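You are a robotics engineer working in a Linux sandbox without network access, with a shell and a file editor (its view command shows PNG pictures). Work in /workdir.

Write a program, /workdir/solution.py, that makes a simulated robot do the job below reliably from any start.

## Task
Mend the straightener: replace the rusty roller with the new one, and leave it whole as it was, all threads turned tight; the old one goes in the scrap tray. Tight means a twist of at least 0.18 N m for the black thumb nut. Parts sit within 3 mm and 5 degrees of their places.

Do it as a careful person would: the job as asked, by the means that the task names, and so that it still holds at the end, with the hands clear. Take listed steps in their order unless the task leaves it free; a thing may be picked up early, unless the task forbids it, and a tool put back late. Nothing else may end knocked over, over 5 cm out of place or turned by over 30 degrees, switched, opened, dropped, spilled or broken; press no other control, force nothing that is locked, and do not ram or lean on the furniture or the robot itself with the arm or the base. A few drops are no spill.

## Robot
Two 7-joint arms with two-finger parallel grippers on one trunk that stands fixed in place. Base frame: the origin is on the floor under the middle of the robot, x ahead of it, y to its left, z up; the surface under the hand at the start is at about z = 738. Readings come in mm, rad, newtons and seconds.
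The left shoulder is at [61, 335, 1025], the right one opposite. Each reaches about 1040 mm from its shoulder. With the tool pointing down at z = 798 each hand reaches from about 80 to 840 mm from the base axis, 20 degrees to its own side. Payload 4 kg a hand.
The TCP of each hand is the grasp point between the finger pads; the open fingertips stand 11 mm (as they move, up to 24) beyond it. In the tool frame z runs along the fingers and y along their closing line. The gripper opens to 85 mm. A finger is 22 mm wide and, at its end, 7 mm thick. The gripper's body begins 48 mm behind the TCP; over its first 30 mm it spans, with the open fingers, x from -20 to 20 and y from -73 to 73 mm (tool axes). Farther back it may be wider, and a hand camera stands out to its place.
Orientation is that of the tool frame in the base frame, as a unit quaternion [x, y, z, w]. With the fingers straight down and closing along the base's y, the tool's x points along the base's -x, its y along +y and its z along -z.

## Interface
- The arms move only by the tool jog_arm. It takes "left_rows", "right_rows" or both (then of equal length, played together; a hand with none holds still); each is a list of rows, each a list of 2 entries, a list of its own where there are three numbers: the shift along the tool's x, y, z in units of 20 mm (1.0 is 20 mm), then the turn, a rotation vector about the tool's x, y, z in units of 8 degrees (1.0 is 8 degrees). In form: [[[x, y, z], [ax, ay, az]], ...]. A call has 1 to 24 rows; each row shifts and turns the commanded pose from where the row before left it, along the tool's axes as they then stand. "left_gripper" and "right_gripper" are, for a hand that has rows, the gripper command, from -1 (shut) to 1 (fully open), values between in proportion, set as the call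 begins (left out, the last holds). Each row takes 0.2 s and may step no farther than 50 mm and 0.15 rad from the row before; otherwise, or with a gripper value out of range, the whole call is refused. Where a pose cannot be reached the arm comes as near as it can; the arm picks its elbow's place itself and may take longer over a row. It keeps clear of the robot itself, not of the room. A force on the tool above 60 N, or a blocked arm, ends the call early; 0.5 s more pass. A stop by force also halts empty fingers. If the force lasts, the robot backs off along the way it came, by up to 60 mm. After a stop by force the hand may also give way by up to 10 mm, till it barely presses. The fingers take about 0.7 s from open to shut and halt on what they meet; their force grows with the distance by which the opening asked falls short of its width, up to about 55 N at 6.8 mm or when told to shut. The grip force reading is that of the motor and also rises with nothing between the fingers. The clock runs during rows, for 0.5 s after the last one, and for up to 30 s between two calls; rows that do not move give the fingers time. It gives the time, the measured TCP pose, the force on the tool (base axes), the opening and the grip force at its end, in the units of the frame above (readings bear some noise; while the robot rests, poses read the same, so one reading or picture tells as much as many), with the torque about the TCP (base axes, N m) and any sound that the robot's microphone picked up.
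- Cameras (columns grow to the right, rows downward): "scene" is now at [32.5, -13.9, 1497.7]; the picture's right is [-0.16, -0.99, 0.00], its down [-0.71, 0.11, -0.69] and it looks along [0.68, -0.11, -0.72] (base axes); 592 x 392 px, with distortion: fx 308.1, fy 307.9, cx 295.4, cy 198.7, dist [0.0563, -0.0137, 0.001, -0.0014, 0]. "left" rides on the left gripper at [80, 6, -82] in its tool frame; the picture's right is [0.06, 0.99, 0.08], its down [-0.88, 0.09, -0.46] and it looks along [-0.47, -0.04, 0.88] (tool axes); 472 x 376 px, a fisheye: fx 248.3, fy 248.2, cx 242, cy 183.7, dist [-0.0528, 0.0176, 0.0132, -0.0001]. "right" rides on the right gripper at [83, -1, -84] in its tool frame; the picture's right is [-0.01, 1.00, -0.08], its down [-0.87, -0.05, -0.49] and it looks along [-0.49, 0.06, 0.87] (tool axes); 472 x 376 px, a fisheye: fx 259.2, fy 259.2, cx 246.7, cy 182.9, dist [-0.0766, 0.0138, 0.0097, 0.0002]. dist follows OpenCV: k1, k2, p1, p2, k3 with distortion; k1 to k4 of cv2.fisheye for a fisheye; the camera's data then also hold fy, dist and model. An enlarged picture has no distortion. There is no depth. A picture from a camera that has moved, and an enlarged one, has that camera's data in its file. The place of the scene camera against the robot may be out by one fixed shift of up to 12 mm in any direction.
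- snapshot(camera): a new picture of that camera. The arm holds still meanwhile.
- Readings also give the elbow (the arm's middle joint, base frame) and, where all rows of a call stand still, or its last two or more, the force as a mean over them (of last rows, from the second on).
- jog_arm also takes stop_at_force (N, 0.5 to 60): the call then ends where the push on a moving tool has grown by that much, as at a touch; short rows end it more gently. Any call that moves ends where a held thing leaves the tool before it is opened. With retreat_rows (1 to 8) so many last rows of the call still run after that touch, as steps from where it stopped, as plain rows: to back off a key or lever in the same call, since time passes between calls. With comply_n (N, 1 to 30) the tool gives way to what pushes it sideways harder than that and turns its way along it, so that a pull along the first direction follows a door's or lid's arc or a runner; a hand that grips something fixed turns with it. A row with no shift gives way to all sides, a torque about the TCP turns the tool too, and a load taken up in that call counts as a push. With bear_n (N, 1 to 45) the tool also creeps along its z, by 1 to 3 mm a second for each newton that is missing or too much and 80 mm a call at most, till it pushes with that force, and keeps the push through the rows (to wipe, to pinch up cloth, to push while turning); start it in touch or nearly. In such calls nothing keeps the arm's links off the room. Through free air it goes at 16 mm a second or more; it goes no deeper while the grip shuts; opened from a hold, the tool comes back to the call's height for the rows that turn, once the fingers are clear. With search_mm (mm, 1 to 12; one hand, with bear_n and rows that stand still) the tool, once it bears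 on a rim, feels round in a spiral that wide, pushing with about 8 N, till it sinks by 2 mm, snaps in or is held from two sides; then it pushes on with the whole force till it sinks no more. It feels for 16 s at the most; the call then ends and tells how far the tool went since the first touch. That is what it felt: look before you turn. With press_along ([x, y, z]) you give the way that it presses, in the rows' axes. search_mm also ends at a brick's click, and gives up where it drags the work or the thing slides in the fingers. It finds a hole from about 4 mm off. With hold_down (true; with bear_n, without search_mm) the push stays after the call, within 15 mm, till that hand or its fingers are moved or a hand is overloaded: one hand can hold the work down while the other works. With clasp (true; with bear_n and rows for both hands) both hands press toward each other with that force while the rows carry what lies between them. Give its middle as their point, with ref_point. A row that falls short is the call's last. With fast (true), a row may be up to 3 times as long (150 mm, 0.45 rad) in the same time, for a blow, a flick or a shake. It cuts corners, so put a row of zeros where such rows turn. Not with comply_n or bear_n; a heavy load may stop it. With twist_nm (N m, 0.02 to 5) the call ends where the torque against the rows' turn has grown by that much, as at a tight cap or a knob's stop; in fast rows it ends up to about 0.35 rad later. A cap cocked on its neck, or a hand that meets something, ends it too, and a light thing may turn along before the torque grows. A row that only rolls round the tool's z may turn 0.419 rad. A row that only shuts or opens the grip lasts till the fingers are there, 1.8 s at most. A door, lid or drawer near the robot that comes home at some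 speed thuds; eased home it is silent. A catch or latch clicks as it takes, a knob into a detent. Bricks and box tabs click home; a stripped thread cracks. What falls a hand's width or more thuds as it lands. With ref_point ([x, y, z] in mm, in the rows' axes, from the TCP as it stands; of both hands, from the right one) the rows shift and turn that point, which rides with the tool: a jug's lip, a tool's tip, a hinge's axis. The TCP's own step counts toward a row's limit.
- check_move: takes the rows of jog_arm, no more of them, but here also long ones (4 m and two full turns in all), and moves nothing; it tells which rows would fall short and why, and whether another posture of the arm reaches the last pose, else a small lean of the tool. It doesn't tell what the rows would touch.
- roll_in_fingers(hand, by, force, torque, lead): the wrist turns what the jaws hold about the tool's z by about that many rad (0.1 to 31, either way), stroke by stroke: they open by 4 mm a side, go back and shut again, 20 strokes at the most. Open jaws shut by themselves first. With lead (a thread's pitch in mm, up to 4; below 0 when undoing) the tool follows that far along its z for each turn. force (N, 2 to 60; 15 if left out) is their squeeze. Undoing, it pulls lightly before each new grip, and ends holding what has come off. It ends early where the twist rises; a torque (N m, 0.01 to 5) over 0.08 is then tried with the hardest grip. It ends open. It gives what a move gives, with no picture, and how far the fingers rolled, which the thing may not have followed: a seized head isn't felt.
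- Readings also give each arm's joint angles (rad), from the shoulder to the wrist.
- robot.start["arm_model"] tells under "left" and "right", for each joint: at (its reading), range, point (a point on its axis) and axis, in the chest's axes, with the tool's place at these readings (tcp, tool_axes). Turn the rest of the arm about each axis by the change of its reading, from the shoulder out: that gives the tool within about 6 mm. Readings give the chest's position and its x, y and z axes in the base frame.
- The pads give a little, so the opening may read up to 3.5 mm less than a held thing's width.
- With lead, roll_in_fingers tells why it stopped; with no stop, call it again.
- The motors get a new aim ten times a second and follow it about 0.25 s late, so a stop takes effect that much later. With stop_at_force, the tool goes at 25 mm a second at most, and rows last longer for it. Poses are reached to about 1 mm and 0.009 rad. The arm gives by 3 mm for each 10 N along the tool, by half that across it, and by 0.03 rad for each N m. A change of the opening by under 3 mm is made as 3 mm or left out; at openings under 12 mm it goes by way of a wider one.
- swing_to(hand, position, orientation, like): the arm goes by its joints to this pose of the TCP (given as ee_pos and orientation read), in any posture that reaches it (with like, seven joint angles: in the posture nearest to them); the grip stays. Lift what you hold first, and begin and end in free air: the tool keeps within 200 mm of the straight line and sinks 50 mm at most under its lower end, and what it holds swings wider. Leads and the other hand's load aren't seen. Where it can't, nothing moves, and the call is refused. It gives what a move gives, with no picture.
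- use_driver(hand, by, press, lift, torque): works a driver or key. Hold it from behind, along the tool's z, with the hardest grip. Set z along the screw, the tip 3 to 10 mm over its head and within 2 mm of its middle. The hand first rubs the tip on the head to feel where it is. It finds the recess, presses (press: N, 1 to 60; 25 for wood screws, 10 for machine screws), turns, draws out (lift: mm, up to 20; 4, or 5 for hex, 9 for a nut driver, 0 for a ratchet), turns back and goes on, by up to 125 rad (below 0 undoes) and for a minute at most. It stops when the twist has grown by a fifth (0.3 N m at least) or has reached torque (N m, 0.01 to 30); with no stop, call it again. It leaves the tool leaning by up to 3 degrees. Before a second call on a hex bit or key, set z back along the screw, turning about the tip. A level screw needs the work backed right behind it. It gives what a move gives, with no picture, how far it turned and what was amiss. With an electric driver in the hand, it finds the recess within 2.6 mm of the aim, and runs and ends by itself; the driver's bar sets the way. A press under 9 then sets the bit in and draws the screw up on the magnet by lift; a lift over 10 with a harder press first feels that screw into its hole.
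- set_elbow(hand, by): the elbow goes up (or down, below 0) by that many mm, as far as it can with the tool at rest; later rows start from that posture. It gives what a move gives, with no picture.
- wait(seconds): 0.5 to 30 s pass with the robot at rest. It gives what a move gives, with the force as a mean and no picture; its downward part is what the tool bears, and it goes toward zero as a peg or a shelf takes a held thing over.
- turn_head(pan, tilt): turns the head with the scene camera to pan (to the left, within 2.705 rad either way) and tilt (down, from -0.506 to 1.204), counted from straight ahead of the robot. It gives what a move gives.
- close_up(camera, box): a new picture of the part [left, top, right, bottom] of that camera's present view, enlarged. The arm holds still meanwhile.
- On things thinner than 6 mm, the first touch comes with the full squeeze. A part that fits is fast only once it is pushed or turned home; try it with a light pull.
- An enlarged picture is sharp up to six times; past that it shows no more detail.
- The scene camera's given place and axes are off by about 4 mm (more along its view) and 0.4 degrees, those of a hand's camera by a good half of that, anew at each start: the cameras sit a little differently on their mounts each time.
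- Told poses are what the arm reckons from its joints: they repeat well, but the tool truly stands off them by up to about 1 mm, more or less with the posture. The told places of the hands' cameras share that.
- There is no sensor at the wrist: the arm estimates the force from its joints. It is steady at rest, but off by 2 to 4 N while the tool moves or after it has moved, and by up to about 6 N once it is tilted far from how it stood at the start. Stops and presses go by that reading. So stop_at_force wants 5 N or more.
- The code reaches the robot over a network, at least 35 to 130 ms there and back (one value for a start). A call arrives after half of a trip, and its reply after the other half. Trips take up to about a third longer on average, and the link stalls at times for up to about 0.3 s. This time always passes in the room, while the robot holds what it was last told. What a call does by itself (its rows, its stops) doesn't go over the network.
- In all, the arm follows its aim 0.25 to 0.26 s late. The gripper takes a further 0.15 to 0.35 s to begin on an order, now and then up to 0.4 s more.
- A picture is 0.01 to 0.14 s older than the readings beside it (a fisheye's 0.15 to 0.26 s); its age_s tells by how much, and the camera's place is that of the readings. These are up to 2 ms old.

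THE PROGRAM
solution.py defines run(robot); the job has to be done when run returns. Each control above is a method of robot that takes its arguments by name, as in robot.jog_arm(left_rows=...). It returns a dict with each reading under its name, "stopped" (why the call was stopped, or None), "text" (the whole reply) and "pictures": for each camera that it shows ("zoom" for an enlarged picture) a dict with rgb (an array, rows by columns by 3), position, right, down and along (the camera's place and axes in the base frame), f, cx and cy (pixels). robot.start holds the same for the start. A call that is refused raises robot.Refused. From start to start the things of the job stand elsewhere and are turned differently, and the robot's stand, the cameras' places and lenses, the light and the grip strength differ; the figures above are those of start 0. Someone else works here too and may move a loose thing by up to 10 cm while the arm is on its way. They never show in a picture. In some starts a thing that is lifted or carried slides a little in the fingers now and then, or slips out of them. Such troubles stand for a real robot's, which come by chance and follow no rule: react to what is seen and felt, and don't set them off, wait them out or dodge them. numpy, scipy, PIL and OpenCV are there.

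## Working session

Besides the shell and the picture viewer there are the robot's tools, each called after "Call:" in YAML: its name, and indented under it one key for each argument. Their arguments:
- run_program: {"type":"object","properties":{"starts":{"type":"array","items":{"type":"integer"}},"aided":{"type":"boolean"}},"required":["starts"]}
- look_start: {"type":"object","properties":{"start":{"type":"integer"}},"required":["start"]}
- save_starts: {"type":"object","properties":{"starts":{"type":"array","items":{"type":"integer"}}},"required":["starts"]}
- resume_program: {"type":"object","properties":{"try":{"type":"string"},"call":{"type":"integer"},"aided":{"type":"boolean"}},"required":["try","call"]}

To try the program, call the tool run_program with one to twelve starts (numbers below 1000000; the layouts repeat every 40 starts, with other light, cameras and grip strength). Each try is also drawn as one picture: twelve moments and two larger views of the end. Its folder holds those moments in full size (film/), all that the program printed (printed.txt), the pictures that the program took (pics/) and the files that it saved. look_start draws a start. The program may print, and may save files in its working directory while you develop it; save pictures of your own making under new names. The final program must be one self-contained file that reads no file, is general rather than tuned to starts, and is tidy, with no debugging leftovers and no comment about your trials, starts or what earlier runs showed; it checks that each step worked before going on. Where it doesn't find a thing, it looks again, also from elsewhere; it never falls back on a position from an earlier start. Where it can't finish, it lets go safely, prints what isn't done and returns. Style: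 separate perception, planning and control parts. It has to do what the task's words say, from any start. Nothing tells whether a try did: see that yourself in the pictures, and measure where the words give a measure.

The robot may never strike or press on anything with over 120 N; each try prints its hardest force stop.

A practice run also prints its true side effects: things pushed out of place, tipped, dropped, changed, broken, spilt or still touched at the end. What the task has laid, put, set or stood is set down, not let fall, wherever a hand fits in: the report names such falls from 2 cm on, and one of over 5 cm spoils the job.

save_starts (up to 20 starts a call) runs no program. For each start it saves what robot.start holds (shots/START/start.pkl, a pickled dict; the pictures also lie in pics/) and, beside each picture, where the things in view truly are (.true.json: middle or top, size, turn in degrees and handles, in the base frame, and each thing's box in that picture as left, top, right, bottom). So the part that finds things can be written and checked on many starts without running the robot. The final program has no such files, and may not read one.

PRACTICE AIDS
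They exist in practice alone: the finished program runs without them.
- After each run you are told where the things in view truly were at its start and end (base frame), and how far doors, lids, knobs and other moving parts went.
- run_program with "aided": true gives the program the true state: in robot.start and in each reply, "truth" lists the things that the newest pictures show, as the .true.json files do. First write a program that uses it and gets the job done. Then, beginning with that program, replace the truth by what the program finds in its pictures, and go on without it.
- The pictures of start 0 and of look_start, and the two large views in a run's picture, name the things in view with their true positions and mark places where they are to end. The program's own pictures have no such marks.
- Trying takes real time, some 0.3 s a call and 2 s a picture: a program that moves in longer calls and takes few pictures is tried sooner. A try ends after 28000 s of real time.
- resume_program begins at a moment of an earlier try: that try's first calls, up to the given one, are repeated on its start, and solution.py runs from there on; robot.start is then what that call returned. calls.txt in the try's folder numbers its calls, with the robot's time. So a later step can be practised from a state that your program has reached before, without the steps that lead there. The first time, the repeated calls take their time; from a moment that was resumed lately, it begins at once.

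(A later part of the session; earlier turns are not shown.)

```bash
cd /workdir && cat src/a_head.py src/c_plan.py
```

```text
"""Mend the wire straightener: swap its rusty roller for the new one.

The straightener is taken apart (thumb nuts, top plate, one spacer), the rusty
roller goes in the scrap tray, and all is put back in the leaflet's order.
Lengths are in mm and angles in degrees; points are in the base frame unless
said otherwise.
"""
import copy
import itertools
from collections.abc import Callable
from contextlib import suppress
from dataclasses import astuple, dataclass, field, replace

import cv2
import numpy as np
from scipy.optimize import least_squares, minimize
from scipy.spatial.transform import Rotation

UP = np.array([0.0, 0.0, 1.0])


class Trouble(Exception):
    """A step could not be done."""


def about_z(angle):
    return Rotation.from_euler("z", angle, degrees=True).as_matrix()


def about_y(angle):
    return Rotation.from_euler("y", angle, degrees=True).as_matrix()


def unit(vector):
    return vector / np.linalg.norm(vector)


def bearing(vector):
    return np.degrees(np.arctan2(vector[1], vector[0]))


def angle_between(a, b):
    return np.degrees(np.arccos(np.clip(unit(a) @ unit(b), -1, 1)))


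def nearest_turn(angle, to, period=360.0):
    """The angle, moved by whole periods to lie nearest to another."""
    return to + (angle - to + period / 2) % period - period / 2


def best_first(options):
    """Tuples that begin with their merit, in its order."""
    return sorted(options, key=lambda option: -option[0])


def at_height(point, z):
    return np.array([point[0], point[1], z], float)


def flat_distance(a, b):
    return float(np.hypot(a[0] - b[0], a[1] - b[1]))


# =============================================================================
# The straightener's proportions. Its true size is measured, as one scale.
# Its own axes: x along the plate, y toward the row of three rollers, z up.
# =============================================================================

SEATS = np.array([[-56, 14.5, 0], [56, 14.5, 0], [0, 14.5, 0], [-28, -14.5, 0], [28, -14.5, 0]])
STUDS = np.array([[-86.0, 0, 0], [86.0, 0, 0]])
BOLTS = np.array([[x, y, 10.0] for x in (-110, 110) for y in (-28, 28)])
PIN_HOLE = 4.55
ROLLER_FOOT, SPACER_FOOT, PLATE_FOOT, PLATE_TOP = 32.0, 47.0, 58.5, 69.5
PIN_TOP, STUD_TOP = 65.0, 78.0
THREAD_PITCH = 1.0
BASE_TIERS = ((240.0, 76.0, 12.0), (200.0, 64.0, 31.0))
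TRAY_LENGTH, TRAY_WIDTH, TRAY_RIM, TRAY_FLOOR = 130.0, 100.0, 29.0, 4.0
ROUGH_TABLE = 740.0


@dataclass(frozen=True)
class Shape:
    """A part's size. A ring has a bore and may stand on a narrower neck; the plate has a length instead."""
    width: float
    height: float
    bore: float = 0.0
    neck_width: float = 0.0
    neck_height: float = 0.0
    length: float = 0.0

    def scaled(self, scale):
        return Shape(*(scale * size for size in astuple(self)))

    @property
    def radii(self):
        return self.bore / 2, self.width / 2

    @property
    def is_plain_ring(self):
        return self.bore > 0 and self.neck_width == 0

    @property
    def tiers(self):
        """A ring's cylinders as (radius, bottom, top), with the heights counted from its middle."""
        bottom, step, top = np.array([0, self.neck_height, self.height]) - self.height / 2
        return [tier for tier in ((self.neck_width / 2, bottom, step), (self.width / 2, step, top)) if tier[0]]

    def span(self, axis, across):
        """The room that the part takes along a line across it when its own axis points this way."""
        angle = np.radians(angle_between(axis, across))
        return self.width * np.sin(angle) + (self.height + self.neck_height) * abs(np.cos(angle))

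    def sag(self, axis):
        """How far the lowest point lies under the foot when the part's own axis points this way."""
        sine = np.hypot(*axis[:2])
        return max(radius * sine - (z + self.height / 2) * axis[2] for radius, *ends in self.tiers for z in ends)


NUT = Shape(24.6, 18.0, bore=6.9, neck_width=13.5, neck_height=5.8)
SPACER = Shape(18.0, 10.4, bore=9.0)
ROLLER = Shape(30.0, 15.0, bore=9.0)
PLATE = Shape(44.0, 11.0, length=196.0)


@dataclass(frozen=True)
class Place:
    """The middle of a thing's underside, the way its long side points unless it is round, and its own upward axis."""
    foot: np.ndarray
    yaw: float = None
    axis: np.ndarray = field(default_factory=UP.copy)

    @property
    def tilt(self):
        return angle_between(self.axis, UP)

    def middle(self, shape):
        return self.foot + shape.height / 2 * self.axis


# =============================================================================
# Planning
# A hand's place is that of its pinch: the point on the tool's axis, a little
# short of the fingertips, at which it holds the low parts of this job.
# =============================================================================

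SIDES = {"left": 1, "right": -1}
PINCH, FINGERTIP, WRIST = 18.0, 24.0, -309.5
UPPER_ARM, FOREARM, REACH, ROLL_RANGE = 421.0, 314.0, 724.0, 125.0
LEANS = (0, 3, 6, 9, 12, 16, 20, 25, 30)
LEAN_BACK, LEAN_FORTH = -35, 60
JAW_GAP = 4.5
SEARCH_SPREAD = 170.0
CAMERA = np.array([82.0, 0.0, -83.0 - PINCH])
FREE_SIGHT = np.array([-0.22, 0.0, 0.975])


@dataclass(frozen=True)
class Stance:
    """Where a hand's camera side points, how far its fingers lean that way, and how far that way they grip a part."""
    heading: float
    lean: float = 0.0
    shift: float = 0.0

    @property
    def axes(self):
        return about_z(self.heading) @ np.diag([1.0, -1.0, -1.0]) @ about_y(self.lean)

    @property
    def tip_depth(self):
        """How far the lowest corner of the fingers lies under the pinch."""
        lean = np.radians(self.lean)
        return (FINGERTIP - PINCH) * np.cos(lean) + 11 * abs(np.sin(lean))

    @property
    def on_the_way(self):
        """This stance, eased if it leans too far to travel in."""
        return replace(self, lean=min(self.lean, 40.0) if self.lean > -10 else 0.0)

    def pinch_for(self, shape, place):
        """The pinch that takes a part which lies here."""
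        foot = place.foot + self.shift * about_z(self.heading)[:, 0]
        if place.tilt == 0:
            return foot + (self.tip_depth + max(2.0, shape.height - 12)) * UP
        waist = foot + (shape.height + shape.neck_height) / 2 * place.axis
        return at_height(waist, max(waist[2], foot[2] - shape.sag(place.axis) + self.tip_depth + 2))

    def opening_for(self, shape, place):
        return shape.span(place.axis, self.axes[:, 1]) + 2 * JAW_GAP


@dataclass(frozen=True)
class Block:
    """An upright obstacle: a rectangle, widened all round by a radius, that reaches up to its top."""
    top: np.ndarray
    radius: float = 0.0
    yaw: float = 0.0
    length: float = 0.0
    width: float = 0.0

    def gap(self, points):
        local = (points - self.top) @ about_z(self.yaw)
        aside = np.linalg.norm((abs(local[:, :2]) - (self.length / 2, self.width / 2)).clip(0), axis=1)
        return np.min(aside[local[:, 2] < 1] - self.radius, initial=np.inf)


@dataclass(frozen=True)
class Site:
    """Where a hand takes or leaves a part, what stands near, and how much farther off the place may prove to be."""
    shape: Shape
    place: Place
    blocks: list
    doubt: float = 0.0


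def least_gap(blocks, points):
    return min((block.gap(points) for block in blocks), default=np.inf)


def tray_walls(tray):
    rim, yaw = tray.foot, tray.yaw
    along, across = about_z(yaw).T[:2]
    return ([Block(rim + side * along * (TRAY_LENGTH / 2 - 5), 3, yaw, width=TRAY_WIDTH) for side in (-1, 1)]
            + [Block(rim + side * across * (TRAY_WIDTH / 2 - 5), 3, yaw, length=TRAY_LENGTH) for side in (-1, 1)])


def hand_outline(opening):
    """The lower edges of pads, finger links, knuckles, body and camera, in tool axes from the pinch."""
    steps = ((11, 0, 0), (11, 7, 0), (7.5, 13, 7), (11, 7, 25), (7.5, 13, 25), (15, 28, 42), (20, 45, 68))
    points = [(x, side * (opening / 2 + out), FINGERTIP - PINCH - up)
              for half, out, up in steps for x in np.linspace(-half, half, 5) for side in (-1, 1)]
    return np.vstack([points, outline(-95 * UP, 40), outline(CAMERA + 18 * UP, 25)])


def shoulder(side):
    return np.array([60.0, 330.0 * SIDES[side], 1025.0])


def parking_place(side):
    return np.array([275.0, 360.0 * SIDES[side], 1045.0])


def azimuth(side, point):
    return bearing(point - shoulder(side))


def reaches(side, pinch, stance, spare=0.0):
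    """Whether an arm gets to this pose with its elbow up, well within its joints' ranges and clear of the other."""
    _, closing, fingers = stance.axes.T
    wrist = pinch + (WRIST - PINCH) * fingers
    if any(flat_distance(point * (1, -1, 1), parking_place(side)) < 160 for point in (pinch, wrist)):
        return False
    wrist = wrist - shoulder(side)
    span, hinge = np.linalg.norm(wrist), np.cross(UP, wrist)
    if not (280 < span <= REACH - spare and np.linalg.norm(hinge) > 170
            and abs(stance.heading - azimuth(side, pinch)) <= ROLL_RANGE):
        return False
    droop = np.arccos((span**2 + FOREARM**2 - UPPER_ARM**2) / (2 * span * FOREARM))
    forearm = Rotation.from_rotvec(droop * unit(hinge)).apply(wrist)
    bend = np.cross(forearm, fingers)
    return (15 < angle_between(forearm, fingers) < 112 and angle_between(bend, hinge) < 90
            and angle_between(bend, -closing) < 150)


def best_stance(side, site, wish, travel_z):
    """The stance with most room for the fingers, as (merit, stance), or None. The wish may leave the heading open."""
    ahead = azimuth(side, site.place.foot)
    options = []
    for heading in ahead + np.arange(-120, 121, 5) if wish.heading is None else [nearest_turn(wish.heading, ahead)]:
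        stance = replace(wish, heading=heading)
        pinch = stance.pinch_for(site.shape, site.place)
        if reaches(side, pinch, stance) and all(reaches(side, at_height(pinch, travel_z), each, site.doubt)
                                                for each in {stance, stance.on_the_way}):
            hand = hand_outline(stance.opening_for(site.shape, site.place))
            gap = least_gap(site.blocks, pinch + hand @ stance.axes.T)
            if gap > 1.5:
                awkwardness = abs(heading - ahead) / 150 + abs(stance.lean) / 4 + abs(stance.shift) / 2
                options.append((min(gap, 10) - awkwardness, stance))
    return max(options, key=lambda option: option[0], default=None)


def plan_carry(side, sites, grips, travel_z):
    """A stance for each site, or None: the best of the first few grips that work. A grip is a wish for each site."""
    plans = []
    for grip in grips:
        options = (best_stance(side, site, wish, travel_z) for site, wish in zip(sites, grip))
        options = list(itertools.takewhile(bool, options))
        if len(options) == len(sites):
            merits, stances = zip(*options)
            plans.append((sum(merits), stances))
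        if len(plans) == 3:
            break
    return best_first(plans)[0][1] if plans else None


def level_grips(shape, places, leans):
    """The grips that keep a part upright from place to place, and a plate turned as the places say."""
    twists = (None,) if shape.bore else (0, 180)
    shifts = (0, 3, -3) if shape.is_plain_ring else (0,)
    return [[Stance(None if twist is None else place.yaw - twist, lean, shift) for place in places]
            for lean, twist, shift in itertools.product(leans, twists, shifts)]


def righting_grips(place, spot, share):
    """The grips that bring a part to a spot and take away this share of its tilt, or of as much as a hand can."""
    if place.yaw is None and place.tilt in (0, 180):
        tilts = {None: place.tilt}
    else:
        ahead = bearing(place.axis) if place.yaw is None else place.yaw
        tilt = np.degrees(np.arctan2(place.axis @ about_z(ahead)[:, 0], place.axis[2]))
        tilts = {ahead: tilt, ahead + 180: -tilt}
    ends = [None] if spot.yaw is None else [spot.yaw, spot.yaw + 180]
    grips = []
    for lean, heading, end in itertools.product(sorted(range(LEAN_BACK, LEAN_FORTH + 1, 5), key=abs), tilts, ends):
        turn = share * np.clip(tilts[heading], LEAN_BACK - LEAN_FORTH, LEAN_FORTH - LEAN_BACK)
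        if LEAN_BACK <= lean + turn <= LEAN_FORTH:
            grips.append([Stance(heading, lean), Stance(end, lean + turn)])
    return grips


def clearing_grips(shape, place, spot):
    """The grips, off centre and askew too, that bring a part to a spot as it lies. A tilted ring then points aside."""
    if not shape.bore:
        headings = [(place.yaw + first, spot.yaw + last) for first in (0, 180) for last in (0, 180)]
    elif place.tilt in (0, 180):
        headings = [(None, None)]
    else:
        headings = [(bearing(place.axis) + skew, aside + skew)
                    for skew in (0, 180, 90, -90, 30, -30, 60, -60, 120, -120, 150, -150) for aside in (90, -90)]
    shift = 5 + shape.length / 5
    return [[Stance(heading, lean, side * shift) for heading in pair]
            for pair, lean, side in itertools.product(headings, (0, 15, -15), (0, 1, -1))]


def plan_drag(side, site, travel_z):
    """Where and how shut fingers can bear on a part, and the way that draws it clear of its neighbours, or None."""
    middle = site.place.middle(site.shape)
    top = Site(Shape(0, 0), Place(middle + site.shape.span(site.place.axis, UP) / 2 * UP), site.blocks)
    stances = plan_carry(side, [top], [[Stance(None, lean)] for lean in LEANS], travel_z)
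    way = max(30 * spokes(24), key=lambda way: sum(least_gap(site.blocks, middle + [t * way]) for t in (0.5, 1.5)))
    return stances and (top.place.foot, stances[0], way)


def plan_spin(side, pinch):
    """The two ends, anticlockwise one first, of a long turn of the hand about a vertical line through the pinch."""
    ahead = azimuth(side, pinch)
    for lean in LEANS:
        for half in (110, 75, 60, 45) if lean > 9 else (110, 75, 60):
            ends = Stance(ahead + half, lean), Stance(ahead - half, lean)
            if all(reaches(side, pinch, end) for end in ends):
                return ends
    raise Trouble("the straightener is out of reach")


def plan_look(side, target, distance, travel_z, turn=0.0, shifts=(0,)):
    """Poses, side by side, from which the hand's camera sees a point past the fingers. Empty if out of reach."""
    for lean in (0, 10, 20, 30, 40):
        stance = Stance(azimuth(side, target) + turn, lean)
        sight = stance.axes @ FREE_SIGHT
        pinch = target - stance.axes @ CAMERA - distance * sight
        pinch = pinch + sight * max(travel_z - pinch[2], target[2] + distance - 120 - pinch[2], 0) / sight[2]
        poses = [(pinch + shift * stance.axes[:, 1], stance) for shift in shifts]
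        if all(reaches(side, *pose) for pose in poses):
            return poses
    return []


@dataclass(eq=False)
class Part:
    """A part with its seat and, while it is off it, the place where it was last known. A lost one has left that."""
    name: str
    shape: Shape
    seat: Place
    post_top: float
    has_colour: Callable
    place: Place = None
    lost: bool = False

    def lose(self, near):
        self.place, self.lost = Place(near, self.seat.yaw), True

    def block(self, place):
        top = place.foot + self.shape.height * UP
        if self.shape.bore:
            return Block(top, self.shape.width / 2)
        return Block(top, 0, place.yaw, self.shape.length, self.shape.width)


class Bench:
    """What is known of the work place: the straightener, its parts, the tray and the free table."""

    def __init__(self, holes, scene):
        top, self.yaw, self.scale = match_pattern(SEATS, holes)
        self.centre = top - PLATE_TOP * self.scale * UP
        self.table_z = self.centre[2]
        self.travel_z = self.height(PLATE_TOP + NUT.height) + 30
        self.table = BareTable(scene, self.centre)
        self.pins = [at_height(hole, self.table_z) for hole in holes]
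        self.studs = [self.point(self.scale * stud) for stud in STUDS]
        self.tray = self.tray_doubt = None
        self.parts, self.clutter = [], []
        self.plate = self.add_part("top plate", PLATE, is_yellow, self.centre, PLATE_FOOT, STUD_TOP)
        self.nuts = [self.add_part(f"{order} thumb nut", NUT, is_grey, stud, PLATE_TOP, STUD_TOP)
                     for order, stud in zip(("first", "second"), self.studs)]
        self.new = self.add_part("new roller", ROLLER, is_grey, self.pins[0], ROLLER_FOOT, PIN_TOP)
        self.rusty = self.spacer = None

    def height(self, nominal):
        return self.table_z + self.scale * nominal

    def above(self, point, nominal):
        return at_height(point, self.height(nominal))

    def point(self, local):
        return self.centre + about_z(self.yaw) @ local

    def add_part(self, name, shape, has_colour, post, foot, post_top):
        seat = Place(self.above(post, foot), None if shape.bore else self.yaw)
        self.parts.append(Part(name, shape.scaled(self.scale), seat, self.height(post_top), has_colour))
        return self.parts[-1]

    def note_rust(self, pin):
        self.spacer = self.add_part("spacer", SPACER, is_brassy, pin, SPACER_FOOT, PIN_TOP)
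        self.rusty = self.add_part("rusty roller", ROLLER, is_brown, pin, ROLLER_FOOT, PIN_TOP)
        self.new.seat = self.rusty.seat

    def blocks(self, but):
        """All that stands on the table, but for one part."""
        k = self.scale
        blocks = [Block(self.above(self.centre, top), 0, self.yaw, k * length, k * width)
                  for length, width, top in BASE_TIERS]
        for posts, tiers in ((self.pins, ((SPACER_FOOT, 15), (PLATE_FOOT, 9), (PIN_TOP, 4))),
                             (self.studs, ((PLATE_FOOT, 8), (STUD_TOP, 3)))):
            blocks += [Block(self.above(post, top), k * radius) for post in posts for top, radius in tiers]
        blocks += [part.block(part.place or part.seat) for part in self.parts if part is not but]
        if self.tray:
            blocks += tray_walls(self.tray)
        return blocks + self.clutter

    def site(self, part, place):
        """The site for taking or leaving a part; what stands on its own pin is not in the way."""
        blocks = [block for block in self.blocks(part) if block.length or flat_distance(block.top, place.foot) > 3]
        return Site(part.shape, place, blocks, self.tray_doubt if self.is_in_tray(place) else 0.0)

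    def tray_floor(self):
        return Place(at_height(self.tray.foot, self.table_z + TRAY_FLOOR))

    def is_in_tray(self, place):
        x, y, z = (place.foot - self.tray.foot) @ about_z(self.tray.yaw)
        return abs(x) < TRAY_LENGTH / 2 - 10 and abs(y) < TRAY_WIDTH / 2 - 10 and z < 0

    def is_on_table(self, place):
        return place.tilt == 0 and abs(place.foot[2] - self.table_z) < 0.5

    def can_lie_at(self, part, place):
        """Whether a part at this place is outside all known things, with the table or one of them close under it."""
        shape, blocks = part.shape, self.blocks(part)
        lowest = place.foot - shape.sag(place.axis) * UP
        if shape.bore and least_gap(blocks, place.middle(shape)[None]) <= 0:
            return False
        if lowest[2] < self.table_z + 1:
            return lowest[2] > self.table_z - 8
        return least_gap(blocks, lowest[None] - 12 * UP) < shape.width + shape.length / 2

    def grounded(self, view, point, but):
        """A point seen in one view, moved along its line of sight to the table unless something stands under it."""
        if least_gap(self.blocks(but), at_height(point, self.table_z)[None]) < 15:
            return point
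        return view.along_sight(point, self.table_z + 10)

    def is_known_ring(self, view, point, but):
        """Whether the line of sight to a point meets a known round thing other than a part and its pin."""
        feet = [(part.place or part.seat).foot for part in self.parts if part.shape.bore and part is not but]
        feet += [self.point(self.scale * bolt) for bolt in BOLTS]
        if self.plate.place:
            feet += [self.above(post, SPACER_FOOT) for post in self.pins + self.studs]
        return any(flat_distance(view.along_sight(point, foot[2] + 5), foot) < 8
                   for foot in feet if flat_distance(foot, but.seat.foot) > 3)

    def free_places(self, part, near, sides):
        """Some free places on the table that these hands reach, in front of a point of the straightener."""
        front = about_z(nearest_turn(self.yaw + 90, 180, 180))[:, 0]
        wanted = at_height(near, self.table_z) + (125 if part is self.plate else 215) * front
        spine = np.linspace(-0.5, 0.5, 9)[:, None] * part.shape.length * about_z(self.yaw)[:, 0]
        blocks, half, spots = self.blocks(part), part.shape.width / 2, []
        for x, y in sorted(itertools.product(range(-300, 301, 15), repeat=2), key=np.linalg.norm):
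            spot = wanted + (x, y, 0)
            if (len(spots) < 6 and all(flat_distance(spot, other) > 70 for other in spots)
                    and self.table.room(spot + spine) > half + 30 and least_gap(blocks, spot + spine) > half + 45
                    and all(reaches(side, spot + 200 * UP, Stance(0)) for side in sides)):
                spots.append(spot)
        return [Place(spot, part.seat.yaw) for spot in spots]

    def search_points(self):
        """Points from which looks of SEARCH_SPREAD cover the table round the straightener."""
        shifts = [(0, -170), (-200, -150), (0, 170), (-200, 150), (100, 0)]
        shifts += [(x, side * y) for y in (400, 650) for side in (-1, 1) for x in (0, -200)]
        return [self.centre + (x, y, 0) for x, y in shifts]
```

```bash
cd /workdir && cat src/b_percept.py; cat dev/shim.py; cat dev/ed.py
```

```text
# =============================================================================
# Perception
# =============================================================================

GRAIN = 0.015


class View:
    """A picture together with the pose of the camera that took it."""

    def __init__(self, picture, carrier=np.eye(3)):
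        self.picture = picture
        self.rgb = np.asarray(picture["rgb"], np.float32)
        self.position = np.array(picture["position"], float)
        self.axes = np.column_stack([picture[key] for key in ("right", "down", "along")])
        self.carrier = carrier

    def placed(self, position, axes):
        view = copy.copy(self)
        view.position, view.axes = position, axes
        return view

    def corrected(self, error):
        """This view with the camera shifted and turned by six values in its carrier's axes."""
        turn = Rotation.from_rotvec(self.carrier @ error[3:], degrees=True).as_matrix()
        return self.placed(self.position + self.carrier @ error[:3], turn @ self.axes)

    def along_sight(self, points, z):
        """Where the lines of sight to these points reach a height."""
        rays = points - self.position
        return self.position + rays * (z - self.position[2]) / rays[..., 2:]

    def project(self, points):
        x, y, z = np.moveaxis((np.asarray(points, float) - self.position) @ self.axes, -1, 0)
        model, d = self.picture.get("model"), self.picture.get("dist")
        if model == "fisheye":
            r = np.hypot(x, y) + 1e-9
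            t = np.arctan2(r, z)
            gain = t * (1 + d[0] * t**2 + d[1] * t**4 + d[2] * t**6 + d[3] * t**8) / r
            x, y = x * gain, y * gain
        else:
            x, y = x / np.maximum(z, 1.0), y / np.maximum(z, 1.0)
            if d is not None:
                r2 = np.minimum(x * x + y * y, 3.0)
                gain = 1 + d[0] * r2 + d[1] * r2**2 + d[4] * r2**3
                x, y = (x * gain + 2 * d[2] * x * y + d[3] * (r2 + 2 * x * x),
                        y * gain + 2 * d[3] * x * y + d[2] * (r2 + 2 * y * y))
        f = self.picture["f"]
        return np.stack([self.picture["cx"] + f * x, self.picture["cy"] + self.picture.get("fy", f) * y], -1)

    def shows(self, points):
        pixels = self.project(points)
        return np.all((pixels >= 1) & (pixels <= np.array(self.rgb.shape[1::-1]) - 2), -1)

    def colours(self, points):
        """The colours at a two-dimensional array of points."""
        pixels = self.project(points).astype(np.float32)
        return cv2.remap(self.rgb, pixels, None, cv2.INTER_CUBIC, borderMode=cv2.BORDER_REPLICATE).clip(0, 255)

    def pixel_size(self, point):
        """The mm that one pixel covers on a level surface at this point."""
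        a, b, c = self.project(point + np.array([[0, 0, 0], [1, 0, 0], [0, 1, 0]]))
        return float(max(abs(np.linalg.det([b - a, c - a])), 1e-2) ** -0.5)

    def box_round(self, points):
        """A box of this picture, square if it fits, that holds the points."""
        size = np.array(self.rgb.shape[1::-1])
        pixels = self.project(points).clip(0, size)
        half = np.minimum(max(np.ptp(pixels, axis=0).max() / 2, size[0] / 12), size / 2)
        middle = np.clip((pixels.min(0) + pixels.max(0)) / 2, half, size - half)
        return [int(round(v)) for v in (*(middle - half), *(middle + half))]


def edges_of(rgb):
    """Each pixel's edge strength, and its edge's direction as a doubled-angle vector of about that length."""
    image = cv2.GaussianBlur(np.sqrt(rgb.clip(0) + 4), (0, 0), 0.9)
    gx, gy = (cv2.Sobel(image, cv2.CV_32F, *order, scale=1 / 8) for order in ((1, 0), (0, 1)))
    xx, yy, xy = (gx * gx).sum(-1), (gy * gy).sum(-1), (gx * gy).sum(-1)
    return xx + yy, np.dstack([xx - yy, 2 * xy])


def correlate(edges, kernel):
    return sum(cv2.filter2D(edges[..., i], -1, kernel[..., i], borderType=cv2.BORDER_CONSTANT) for i in range(2))


class TopView:
    """A picture redrawn as a square patch of a level plane, seen from straight above."""

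    def __init__(self, view, centre, half, finest=0.12):
        self.centre = np.array(centre, float)
        self.step = max(view.pixel_size(self.centre) * 0.85, half / 400, finest)
        self.count = int(half / self.step)
        index = np.arange(2 * self.count + 1)
        self.grid = self.point(np.stack(np.meshgrid(index, index), -1))
        self.rgb = view.colours(self.grid)
        self.shown = view.shows(self.grid)
        strength, directions = edges_of(self.rgb)
        self.edges = directions * (self.shown / (strength + GRAIN))[..., None]

    def point(self, cell):
        flat = (np.asarray(cell, float) - self.count) * self.step
        return self.centre + np.concatenate([flat, np.zeros_like(flat[..., :1])], -1)

    def cell(self, points):
        return (np.asarray(points) - self.centre)[..., :2] / self.step + self.count

    def value(self, image, points):
        """What an image of this patch holds at these points."""
        columns, rows = np.round(self.cell(points)).clip(0, 2 * self.count).astype(int).T
        return image[rows, columns]

    def circle_scores(self, radius):
        """For each cell, the share of a circle round it that runs along edges."""
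        r = radius / self.step
        span = np.arange(-int(r + 3), int(r + 3) + 1)
        x, y = np.meshgrid(span, span)
        band = np.exp(-(np.hypot(x, y) - r) ** 2)
        kernel = band / band.sum() * np.exp(2j * np.arctan2(y, x))
        return correlate(self.edges, np.dstack([kernel.real, kernel.imag]))

    def blob_scores(self, width):
        """For each cell, the least by which a patch of this width differs from its surroundings, up to 1."""
        image = cv2.GaussianBlur(np.log(self.rgb + 20), (0, 0), 0.15 * width / self.step)
        shifts = np.round(spokes(12)[:, :2] * 0.85 * width / self.step).astype(int)
        differences = [np.linalg.norm(image - np.roll(image, shift, (0, 1)), axis=-1) for shift in shifts]
        return np.min(differences, axis=0).clip(0, 1)

    def peaks(self, scores, spacing, most):
        """The best local maxima, as (score, point)."""
        size = 2 * max(1, int(spacing / self.step)) + 1
        rows, columns = np.nonzero((scores >= cv2.dilate(scores, np.ones((size, size)))) & (scores > 0.1))
        order = np.argsort(-scores[rows, columns])[:most]
        return [(float(scores[rows[i], columns[i]]), self.point((columns[i], rows[i]))) for i in order]


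def spokes(count):
    angles = np.linspace(0, 2 * np.pi, count, endpoint=False)
    return np.stack([np.cos(angles), np.sin(angles), np.zeros(count)], -1)


def outline(centre, radius):
    return np.asarray(centre, float) + radius * spokes(12)


def is_yellow(rgb):
    r, g, b = np.moveaxis(rgb, -1, 0)
    return (r > 60) & (g > 0.55 * r) & (g < 1.12 * r) & (b < 0.72 * g)


def is_red(rgb):
    r, g, b = np.moveaxis(rgb, -1, 0)
    return (r > 60) & (g < 0.55 * r) & (b < 0.6 * r) & (g - b < 0.2 * r)


def is_brown(rgb):
    r, g, b = np.moveaxis(rgb, -1, 0)
    return (r > 25) & (g < 0.8 * r) & (b < 0.7 * r) & (r - g > 0.7 * (g - b))


def is_brassy(rgb):
    return is_yellow(rgb) | (rgb.min(-1) > 215)


def is_grey(rgb):
    return np.ptp(rgb, axis=-1) < 0.27 * (rgb.max(-1) + 10)


def centre_on_edges(view, centre, radii):
    """Move the centre of concentric level circles till they lie on the picture's edges."""
    centre = np.array(centre, float)
    pixel = max(view.pixel_size(centre), 0.12)
    rays = spokes(60)
    for reach in (5 * pixel, 3 * pixel):
        offsets = np.arange(-reach - pixel, reach + pixel, pixel / 4)
        nearness = np.exp(-(offsets / reach) ** 2)
        found, strengths = [], []
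        for radius in radii:
            profile = np.sqrt(view.colours(centre + rays[:, None] * (radius + offsets)[:, None]) + 4)
            slope = np.linalg.norm(np.gradient(cv2.GaussianBlur(profile, (13, 1), 2.5), axis=1), axis=-1)
            best = (slope * nearness).argmax(1)
            found.append(offsets[best])
            strengths.append(np.minimum(slope[np.arange(len(rays)), best] / 0.08, 1.0))
        found, strengths = np.array(found), np.array(strengths)
        fit = least_squares(lambda p: (strengths * (rays[:, :2] @ p[:2] + p[2:, None] - found)).ravel(),
                            np.zeros(2 + len(radii)), loss="soft_l1", f_scale=0.3 * pixel)
        centre[:2] += fit.x[:2]
    return centre


def find_rings(view, ring, around, spread):
    """Top faces of upright rings of about this size near a point at that face's height, best first."""
    top = TopView(view, around, spread + ring.width / 2 + 3, finest=0.25)
    sizes = np.outer((0.97, 1.0, 1.03), ring.radii)
    scores = np.sqrt([top.circle_scores(bore).clip(0) * top.circle_scores(rim).clip(0) for bore, rim in sizes])
    return [centre_on_edges(view, point, sizes[top.value(scores.argmax(0), point)])
            for score, point in top.peaks(scores.max(0), ring.width / 2, 12)
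            if score > 0.42 and flat_distance(point, around) <= spread]


def match_pattern(model, seen):
    """The origin, yaw and scale that lay a level pattern of points on those seen."""
    flat_model, flat_seen = ((points - points.mean(0)) @ (1, 1j, 0) for points in (model, seen))
    turn = np.vdot(flat_model, flat_seen) / np.vdot(flat_model, flat_model)
    yaw, scale = np.degrees(np.angle(turn)), abs(turn)
    return seen.mean(0) - scale * about_z(yaw) @ model.mean(0), yaw, scale


def find_plate_holes(view, around, spread, scale=1.0, doubt=0.2):
    """The five pin holes of a level plate, in the order of SEATS, or None."""
    top = TopView(view, around, spread + 75, finest=0.3)
    size = int(22 / top.step) | 1
    on_yellow = cv2.blur(is_yellow(top.rgb).astype(np.float32), (size, size)) > 0.2
    sizes = scale * np.linspace(1 - 0.6 * doubt, 1 + 0.6 * doubt, 5)
    scores = np.max([top.circle_scores(PIN_HOLE * size) for size in sizes], axis=0) * np.where(on_yellow, 1, 0.6)
    peaks = top.peaks(scores, 5, 40)
    points = np.array([point for _, point in peaks])
    best_score, best = 0.4, None
    for first, second in itertools.permutations(points, 2):
        size = flat_distance(first, second) / (SEATS[1, 0] - SEATS[0, 0])
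        if abs(size / scale - 1) > doubt:
            continue
        expected = first + size * (SEATS - SEATS[0]) @ about_z(bearing(second - first)).T
        gaps = np.linalg.norm(expected[:, None] - points, axis=-1)
        matches = gaps.argmin(1)
        score = np.mean([peaks[i][0] for i in matches])
        if gaps.min(1).max() < 1.5 + top.step and top.value(on_yellow, expected).sum() >= 2 and score > best_score:
            best_score, best = score, (points[matches], size)
    if best is None:
        return None
    return np.array([centre_on_edges(view, hole, (PIN_HOLE * best[1],)) for hole in best[0]])


def find_part(view, shape, near, spread):
    """The places of upright parts of this shape that stand near a point, at its height."""
    lift = shape.height * UP
    if shape.bore:
        return [Place(top - lift) for top in find_rings(view, shape, near + lift, spread)]
    holes = find_plate_holes(view, near + lift, spread, shape.length / PLATE.length, doubt=0.04)
    if holes is None:
        return []
    top, yaw, _ = match_pattern(SEATS, holes)
    return [Place(top - lift, yaw)]


def find_patch(view, around, spread, has_colour, lengths, widths):
    """The place of a level, oblong patch of one colour, or None."""
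    top = TopView(view, around, spread + lengths[1] / 2, finest=0.8)
    mask = cv2.morphologyEx((has_colour(top.rgb) & top.shown).astype(np.uint8), cv2.MORPH_OPEN, np.ones((3, 3)))
    contours, _ = cv2.findContours(mask, cv2.RETR_EXTERNAL, cv2.CHAIN_APPROX_SIMPLE)
    for contour in sorted(contours, key=cv2.contourArea, reverse=True):
        cell, (length, width), yaw = cv2.minAreaRect(contour)
        if width > length:
            length, width, yaw = width, length, yaw + 90
        if (lengths[0] < length * top.step < lengths[1] and widths[0] < width * top.step < widths[1]
                and cv2.contourArea(contour) > 0.6 * length * width):
            return Place(top.point(cell), yaw)
    return None


def find_plate_roughly(view, around, spread):
    return find_patch(view, around, spread, is_yellow, (140, 250), (30, 90))


def find_tray(view, around, spread):
    return find_patch(view, around, spread, is_red, (110, 175), (85, 145))


def colour_share(view, has_colour, centre, inner, outer):
    """The share of a level ring-shaped band that has a colour."""
    return float(has_colour(view.colours(centre + np.linspace(inner, outer, 5)[:, None, None] * spokes(48))).mean())


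def crossing_of_sights(sightings):
    """The point nearest to several lines of sight, each given as (view, point on it)."""
    rays = [(point - view.position) / np.linalg.norm(point - view.position) for view, point in sightings]
    across = [np.eye(3) - np.outer(ray, ray) for ray in rays]
    return np.linalg.solve(sum(across), sum(m @ point for m, (_, point) in zip(across, sightings)))


def fit_camera_error(sightings, z):
    """A hand camera's error on its mount, and the true holes, from views of the same holes at a known height."""
    rays = [(holes - view.position) @ view.axes for view, holes in sightings]

    def holes_seen(error):
        views = [view.corrected(error) for view, _ in sightings]
        return np.array([view.along_sight(view.position + ray @ view.axes.T, z) for view, ray in zip(views, rays)])

    def misfit(error):
        holes = holes_seen(error)
        return np.concatenate([(holes - holes.mean(0)).ravel() / 0.5, error[:3] / 2.5, error[3:] / 0.25])

    error = least_squares(misfit, np.zeros(6)).x
    return error, holes_seen(error).mean(0)


def ring_edges(ring, middle, axis, eye):
    """The edges of a ring that show from a point, as short pieces: their middles and their runs."""
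    sight = unit(eye - middle)
    side = unit(np.cross(axis, sight) + 1e-9)
    axes = np.array([np.cross(side, axis), side, axis])
    rays, shares = spokes(48), np.linspace(0.05, 0.95, 10)[:, None]
    circles = [(ring.bore / 2, z) for z in (-ring.height / 2, ring.height / 2)]
    points, runs = [], []
    for radius, bottom, top in ring.tiers:
        circles += [(radius, bottom), (radius, top)]
        points += [(0, y, bottom) + shares * (top - bottom) * UP for y in (-radius, radius)]
        runs += [np.tile((top - bottom) / len(shares) * UP, (2 * len(shares), 1))]
    points = np.vstack(points + [radius * rays + z * UP for radius, z in circles])
    runs = np.vstack(runs + [2 * np.pi * radius / len(rays) * np.roll(rays, -12, 0) for radius, _ in circles])
    toward_eye = points[:, None] + np.arange(0.3, ring.width, 0.7)[:, None] * (axes @ sight)
    r, z = np.hypot(toward_eye[..., 0], toward_eye[..., 1]), toward_eye[..., 2]
    hidden = np.any([(ring.bore / 2 < r) & (r < radius) & (bottom < z) & (z < top)
                     for radius, bottom, top in ring.tiers], axis=(0, 2))
    return middle + points[~hidden] @ axes, runs[~hidden] @ axes


def ring_axes(ring, count=160):
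    """Directions, spread evenly, that cover all the ways in which a ring can lie."""
    z = np.linspace(1, -1, count)
    turn = np.pi * (3 - 5 ** 0.5) * np.arange(count)
    axes = np.stack([np.sqrt(1 - z * z) * np.cos(turn), np.sqrt(1 - z * z) * np.sin(turn), z], -1)
    return axes if ring.neck_width else axes[z >= 0]


class RingMatcher:
    """Compares a patch of a picture, redrawn so that a ring is so many cells wide, with that ring's edges."""

    def __init__(self, view, ring, around, spread, cells):
        self.view, self.ring = view, ring
        self.top = TopView(view, around, spread + ring.width, finest=ring.width / cells)
        strength, directions = edges_of(self.top.rgb)
        around = np.sum(directions * cv2.GaussianBlur(directions, (0, 0), 3), -1) / (strength + 1e-6) ** 2
        sharpness = (1 - around).clip(0, 1) * self.top.shown / (cv2.dilate(strength, np.ones((3, 3))) + GRAIN)
        self.crests = 1.8 * cv2.GaussianBlur(directions * sharpness[..., None], (0, 0), 0.6)

    def drawing(self, middle, axis):
        """The cells on a ring's edges, and the edges' doubled-angle directions, weighted by their lengths."""
        points, runs = ring_edges(self.ring, middle, axis, self.view.position)
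        starts, ends = self.top.cell(self.view.along_sight(np.array([points, points + runs]), self.top.centre[2]))
        runs = (ends - starts) @ (1, 1j) * self.top.step
        enlargement = abs((self.view.position - self.top.centre)[2] / (self.view.position - middle)[2])
        girth = np.pi * self.ring.width * enlargement
        weights = -abs(runs) * np.exp(2j * np.angle(runs)) / np.sqrt(abs(runs).sum() * girth)
        return starts, np.stack([weights.real, weights.imag], -1)

    def matches(self, cells, weights):
        return np.sum(weights * cv2.remap(self.crests, cells[None].astype(np.float32), None, cv2.INTER_LINEAR)[0], -1)

    def score(self, middle, axis):
        return self.matches(*self.drawing(middle, axis)).sum()

    def wholeness(self, middle, axis):
        """How well the worse half of a ring's eight sectors matches."""
        cells, weights = self.drawing(middle, axis)
        sectors = (np.angle((cells - cells.mean(0)) @ (1, 1j), deg=True) // 45).astype(int) % 8
        found, sought = np.bincount(sectors, self.matches(cells, weights)), np.bincount(sectors, np.hypot(*weights.T))
        return np.sort(found / sought)[:4].mean()

    def scores(self, middle, axis):
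        """The score of a ring in this pose, which shows in the patch's middle, when shifted to each cell."""
        cells, weights = self.drawing(middle, axis)
        cells = np.round(cells).astype(int) - self.top.count
        half = abs(cells).max()
        kernel = np.zeros((2 * half + 1, 2 * half + 1, 2), np.float32)
        np.add.at(kernel, (cells[:, 1] + half, cells[:, 0] + half), weights)
        return correlate(self.crests, kernel)


def refine_ring(views, ring, middle, axis, cells):
    """The best score, middle and axis near a guess."""
    matchers = [RingMatcher(view, ring, middle, 0, cells) for view in views]
    corners = np.concatenate([middle, ring.width / 3 * axis]) + np.eye(7, 6) * (1, 1, 3, 1, 1, 1) * ring.width / cells
    fit = minimize(lambda x: -sum(matcher.score(x[:3], unit(x[3:])) for matcher in matchers), corners[-1],
                   method="Nelder-Mead", options={"initial_simplex": corners, "xatol": 0.1, "fatol": 0.002})
    return -fit.fun, fit.x[:3], unit(fit.x[3:])


def judge_ring(view, ring, middle, axis, cells):
    """The score, wholeness and middle of the ring that fits one view best near a guess."""
    score, middle, axis = refine_ring([view], ring, middle, axis, cells)
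    return score, RingMatcher(view, ring, middle, 0, cells).wholeness(middle, axis), middle


def spot_rings(view, ring, around, spread):
    """The middles of what may be rings, lying in any way on the table or over it near a point, best first."""
    around = around + ring.height / 2 * UP
    matcher = RingMatcher(view, ring, around, spread, 24)
    poses = list(itertools.product(around[2] + np.array([3, 35, 65]), ring_axes(ring)))
    best, choice = 0, 0
    for index, (z, axis) in enumerate(poses):
        scores = matcher.scores(view.along_sight(around, z), axis)
        best, choice = np.maximum(best, scores), np.where(scores > best, index, choice)
    guesses, blobs = [], 0.4 * matcher.top.blob_scores(ring.width)
    for _, point in matcher.top.peaks(best + blobs, ring.width / 2, 25):
        z, axis = poses[matcher.top.value(choice, point)]
        score, wholeness, middle = judge_ring(view, ring, view.along_sight(point, z), axis, 28)
        guesses.append((score * wholeness + matcher.top.value(blobs, point), middle))
    return [middle for merit, middle in best_first(guesses) if merit > 0.15]


def fit_ring(views, ring, near, table_z):
    """The wholeness, middle and axis of the best fitting ring, lying in any way, within 20 mm of a vertical line."""
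    shifts, guesses = np.arange(-20, 20.1, ring.width / 24), []
    for z in table_z + np.arange(10, 100, 25):
        centre = at_height(near, z)
        matchers = [RingMatcher(view, ring, centre, 25, 28) for view in views]
        middles = centre + np.array(list(itertools.product(shifts, shifts, range(-12, 13, 3))))
        seen_at = [view.along_sight(middles, z) for view in views]
        for axis in ring_axes(ring):
            scores = np.min([m.top.value(m.scores(centre, axis), points) for m, points in zip(matchers, seen_at)], 0)
            guesses.append((scores.max(), middles[scores.argmax()], axis))
    guesses = best_first(refine_ring(views, ring, *pose, 28) for _, *pose in best_first(guesses)[:10])
    _, middle, axis = guesses[0]
    flipped = refine_ring(views, ring, middle + ring.neck_height * axis, -axis, 28)
    _, middle, axis = best_first(refine_ring(views, ring, *pose, 56) for _, *pose in guesses[:3] + [flipped])[0]
    return min(judge_ring(view, ring, middle, axis, 56)[1] for view in views), middle, axis


def fit_plate(views, plate, near):
    """The middle, axis and yaw of a plate that lies roughly level near a point, or None."""
    seen = [find_plate_holes(view, near, 35, plate.length / PLATE.length) for view in views]
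    if any(holes is None for holes in seen):
        return None
    holes = np.array([crossing_of_sights(list(zip(views, points))) for points in zip(*seen)])
    normal = np.linalg.svd(holes - holes.mean(0))[2][2]
    top, yaw, _ = match_pattern(SEATS, holes)
    return top - plate.height / 2 * UP, normal, yaw


def settle(shape, table_z, middle, axis, yaw=None):
    """A fitted pose as a place, made upright and put on the table if it nearly is."""
    if axis[2] < 0 and not shape.neck_width:
        axis = -axis
    if np.hypot(*axis[:2]) < (0.4 if shape.bore else 0.06):
        axis = np.sign(axis[2]) * UP
    foot = middle - shape.height / 2 * axis
    if abs(foot[2] - shape.sag(axis) - table_z) < 6:
        foot[2] = table_z + shape.sag(axis)
    return Place(foot, yaw, axis)


def spot_part(view, shape, around, spread):
    """Points near which a part of this shape may lie, seen in a wide look at a point of the table."""
    if shape.bore:
        yield from (place.middle(shape) for place in find_part(view, shape, around, spread))
        yield from spot_rings(view, shape, around, spread)
    elif rough := find_plate_roughly(view, around + 40 * UP, spread):
        yield rough.foot


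def fit_part(views, shape, near, table_z):
    """A part that lies in any way near a point, from two views, as (sureness, place), or None."""
    if not shape.bore:
        pose = fit_plate(views, shape, near)
        return pose and (1.0, settle(shape, table_z, *pose))
    if shape.is_plain_ring:
        standing = [find_part(view, shape, at_height(near, table_z), 20) for view in views]
        for one, other in itertools.product(*standing):
            if flat_distance(one.foot, other.foot) < 2.5:
                return 1.0, one
    wholeness, *pose = fit_ring(views, shape, near, table_z)
    return (wholeness, settle(shape, table_z, *pose)) if wholeness > 0.2 else None


class BareTable:
    """How much plain table top lies round each point near the straightener."""

    def __init__(self, view, around):
        self.top = TopView(view, around, 450, finest=2.0)
        image = cv2.GaussianBlur(np.log(self.top.rgb + 20), (0, 0), 1.2)
        steps = cv2.morphologyEx(image, cv2.MORPH_GRADIENT, np.ones((3, 3))).max(-1)
        _, regions = cv2.connectedComponents(((steps < 0.1) & self.top.shown).astype(np.uint8), connectivity=4)
        table = 1 + np.bincount(self.top.value(regions, around + 150 * spokes(72)), minlength=2)[1:].argmax()
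        self.distances = cv2.distanceTransform((regions == table).astype(np.uint8), cv2.DIST_L2, 5) * self.top.step

    def room(self, points):
        return float(self.top.value(self.distances, points).min())




# ---- development logging ----
import functools, time, pickle
np.set_printoptions(suppress=True, linewidth=220, precision=2)
_depth = [0]
_file = open('log.txt', 'w'); _print = print
def _log(*a): _print(*a, file=_file, flush=True)
def print(*a): _print(*a); _log(*a)
def _fmt(v):
    if isinstance(v, Part): return v.name
    if isinstance(v, Hand): return v.side
    if isinstance(v, View): return 'view'
    if isinstance(v, Shape): return 'plate' if v.length else 'nut' if v.neck_width else 'roller' if v.width/v.bore>3 else 'spacer'
    if isinstance(v, Stance): return f'S({v.heading:.0f},{v.lean:.0f})'
    if isinstance(v, Place): return f'P({v.foot.round(2)},{v.yaw and round(v.yaw,2)}' + (f',tilt {v.tilt:.0f} to {bearing(v.axis):.0f})' if v.tilt else ')')
    if isinstance(v, Hold): return f'Hold({v.offset.round(2)},{v.twist and round(v.twist,2)})'
    if isinstance(v, (list, tuple)): return '[' + ','.join(_fmt(x) for x in v) + ']'
    if isinstance(v, np.ndarray): return str(v.round(2).tolist())
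    if isinstance(v, float): return f'{v:.2f}'
    if callable(v): return ''
    if isinstance(v, Site): return 'site'
    return str(v)
def _wrap(f, name, enter=False):
    @functools.wraps(f)
    def g(*a, **k):
        shown = ' '.join(_fmt(x) for x in a if not isinstance(x, (Job, Bench)))[:150]
        if enter: _log(' ' * _depth[0] + '>', name, shown)
        _depth[0] += 1; t = time.process_time()
        try: r = f(*a, **k)
        finally: _depth[0] -= 1
        if not enter or r is not None: _log(' ' * _depth[0] + '=', name, '' if enter else shown, '->', _fmt(r)[:330], '(%.1fs)' % (time.process_time() - t))
        return r
    return g
for _n in ('find_rings', 'find_part', 'fit_camera_error', 'crossing_of_sights', 'find_tray', 'plan_spin', 'fit_ring', 'fit_plate', 'fit_part', 'plan_drag'):
    if _n in globals(): globals()[_n] = _wrap(globals()[_n], _n)
for _c in (Hand, Job):
    for _n, _f in list(vars(_c).items()):
        if type(_f).__name__ == 'function' and _n not in ('__init__', 'steps', 'rise', 'go_to', 'held_foot', 'search_views', 'turn_nut', 'close_on', 'travel', 'park', 'stances', 'stance_at', 'may_be', 'hand_near', 'overlook', 'put_at'):
            setattr(_c, _n, _wrap(_f, _n, True))
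_judge = judge_ring
def judge_ring(*a):
    r = _judge(*a)
    if a[-1] > 28: _log(' ' * _depth[0] + '= wholeness -> %.2f' % r[1])
    return r
_move = Arm.move
def _logged_move(s, pinch, stance=None, **k):
    try: return _move(s, pinch, stance, **k)
    finally:
        e = Rotation.from_matrix((stance or s.stance).axes.T @ s.axes).as_rotvec(degrees=True)
        _log(' ' * _depth[0] + f'#{s.robot.n} {s.reply["clock"]:.0f}s mv', np.round(pinch, 1), _fmt(s.stance), 'e', (s.pinch - pinch).round(1), e.round(1), 'F', s.reading('ft_force'), 'Tz', s.reading('torque')[2], 'w', s.reading('grip_width'), (s.reply['stopped'] or '')[15:75], s.reading('joint angles').round(1) if not k else '')
Arm.move = _logged_move
_jaws = Arm.set_jaws
def _logged_jaws(s, o):
    t = s.reading('torque')[2]; _jaws(s, o)
    _log(' ' * _depth[0] + f'#{s.robot.n} {s.reply["clock"]:.0f}s jaws {o:.0f} w', s.reading('grip_width'), s.reading('grip_force'), 'F', s.reading('ft_force'), 'Tz', t, s.reading('torque')[2], s.reply['stopped'] or '')
Arm.set_jaws = _logged_jaws
class _Robot:
    def __init__(s, r): s.r = r; s.start = r.start; s.Refused = r.Refused; s.n = 0; s.seen = set()
    def __getattr__(s, name):
        def call(**k):
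            r = getattr(s.r, name)(**k); s.n += 1
            extra = [l for l in r['text'].split('\n') if l and not l.startswith(('left_', 'right_', 'left joints', 'right joints', 'chest', 'head', 'clock'))]
            if name in ('close_up', 'snapshot'):
                new = []
                for t in r.get('truth') or []:
                    key = (t['name'], tuple(t.get('centre', ())), t.get('yaw'), t.get('tilt'))
                    if key not in s.seen and 'centre' in t: s.seen.add(key); new.append(key)
                _log(' ' * _depth[0] + f'#{s.n} pic', k.get('camera'), k.get('box'), 'TRUTH' if new else '', *new)
            elif extra and not extra[-1].startswith('stops so far') and 'was asked' not in ' '.join(extra): _log('   !!', extra)
            return r
        return call
_run = run
def run(robot):
    _run(_Robot(robot))
class Ed:
    def __init__(s,n):
        import glob; s.f=glob.glob(f'/workdir/src/{n}_*.py')[0] if len(n)==1 else n; s.t=open(s.f).read()
    def rep(s,a,b,count=1):
        assert s.t.count(a)>=1 and (count==0 or s.t.count(a)==count),(s.t.count(a),a); s.t=s.t.replace(a,b); return s.w()
    def cut(s,a,b,new=''):
        i=s.t.index(a); j=s.t.index(b,i) if b else len(s.t); s.t=s.t[:i]+new+s.t[j:]; return s.w()
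    def w(s): open(s.f,'w').write(s.t); return s
```

```bash
cd /workdir && ls runs | tail -20 && cat dev/rec.py dev/pic.py dev/mont.py dev/chaos.py && cat dev/py
```

```text
024_start3
024_start4
024_start5
024_start6
024_start7
024_start8
024_start9
025_start12
025_start13
025_start14
025_start15
025_start16
025_start17
025_start18
025_start19
025_start20
025_start21
025_start22
025_start23
026_start21
# rec.py RUN : the recovery story
import sys,re,ast
for run in sys.argv[1:]:
    print('==',run); w=[]; last={}; nn=0; part=''
    for l in open(run+'/log.txt'):
        l=l.strip()
        if m:=re.match(r'#(\d+) pic',l): n=m[1]
        if 'TRUTH' in l:
            for t in ast.literal_eval('['+l.split('TRUTH')[1].replace(') (','),(')+']'): last[t[0]]=t[1:]
        if l.startswith('> search'): part={'nut':'black thumb nut','spacer':'brass spacer','plate':'yellow top plate'}.get(l.split()[-1],'rusty roller' if 'rusty' in l else 'roller'); nn=0
        if l.startswith('= wholeness'): w.append(l.split('-> ')[1][:4])
        if l.startswith('= fit_part'):
            nn+=1
            if nn<5 or 'None (' not in l: print('  #'+n,'fit',nn,l.split('-> ')[1].split(' (')[0],w,'true',last.get(part))
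            w=[]
        if l.startswith(('CHAOS','While','TROUBLE','Not done','The str')): print(l[:150])
        if l.startswith('> stand_aside'): sa=2
        if l.startswith(('> take ','> set_down')) and globals().get('sa',0)>0: sa-=1; print('      ',l.split()[1],l.split()[2],l.split()[-1],end='\n' if sa==0 else '')
# pic.py RUN n...  -> file names of the pictures taken by shim calls #n
import re,sys,glob
def files(run):
    ns=[int(m[1]) for l in open(run+'/log.txt') if (m:=re.search(r'#(\d+) pic',l))]
    fs=sorted((f for f in glob.glob(run+'/pics/*.png') if '/000_' not in f),key=lambda f:int(f.split('/')[-1].split('_')[0]))
    return dict(zip(ns,fs))
if __name__=='__main__':
    d=files(sys.argv[1]); print(*[d[int(n)] for n in sys.argv[2:]])
import sys,cv2,numpy as np
out,cols,size=sys.argv[1],int(sys.argv[2]),int(sys.argv[3])
ims=[]
for f in sys.argv[4:]:
    im=cv2.imread(f); k=size/max(im.shape[:2]); im=cv2.resize(im,None,fx=k,fy=k,interpolation=cv2.INTER_AREA if k<1 else cv2.INTER_CUBIC)
    p=f.split('/'); cv2.putText(im,(p[-3].split('_')[-1]+' ' if len(p)>2 else '')+p[-1][:-4],(3,14),0,0.45,(0,255,0),1); ims.append(im)
h=max(i.shape[0] for i in ims); w=max(i.shape[1] for i in ims)
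M=np.zeros((h*((len(ims)+cols-1)//cols),w*cols,3),np.uint8)
for i,im in enumerate(ims): M[i//cols*h:i//cols*h+im.shape[0],i%cols*w:i%cols*w+im.shape[1]]=im
cv2.imwrite('/workdir/pics/'+out+'.png',M)

# ---- development: provoke drops to practise the recovery ----
_rng = np.random.default_rng()
_dropped = {}
_travel = Hand.travel
def _chaos_travel(s, pinch, stance, opening=None):
    if s.hold and _dropped.get(s.hold.part.name, 0) < 1 and _rng.random() < 0.6 and abs(s.arm.stance.lean) < 25 and flat_distance(pinch, s.arm.aim) > 30:
        _dropped[s.hold.part.name] = 1
        t = _rng.uniform(0, 1); s.rise()
        s.arm.move(at_height(s.arm.aim + t * (pinch - s.arm.aim), s.arm.aim[2]), replace(s.arm.stance, heading=s.arm.stance.heading + t * (stance.heading - s.arm.stance.heading), lean=s.arm.stance.lean + _rng.uniform(0, 4 if s.hold.part.shape.length else 12)))
        print(f'CHAOS drop {s.hold.part.name} at {t:.2f}', s.arm.aim.round())
        s.arm.set_jaws(s.hold.part.shape.width + 6); s.arm.set_jaws(0)
        raise Trouble('dropped')
    _travel(s, pinch, stance, opening)
Hand.travel = _chaos_travel
#!/bin/bash
PYTHONPATH=/workdir/dev:$PYTHONPATH exec python "$@"
```

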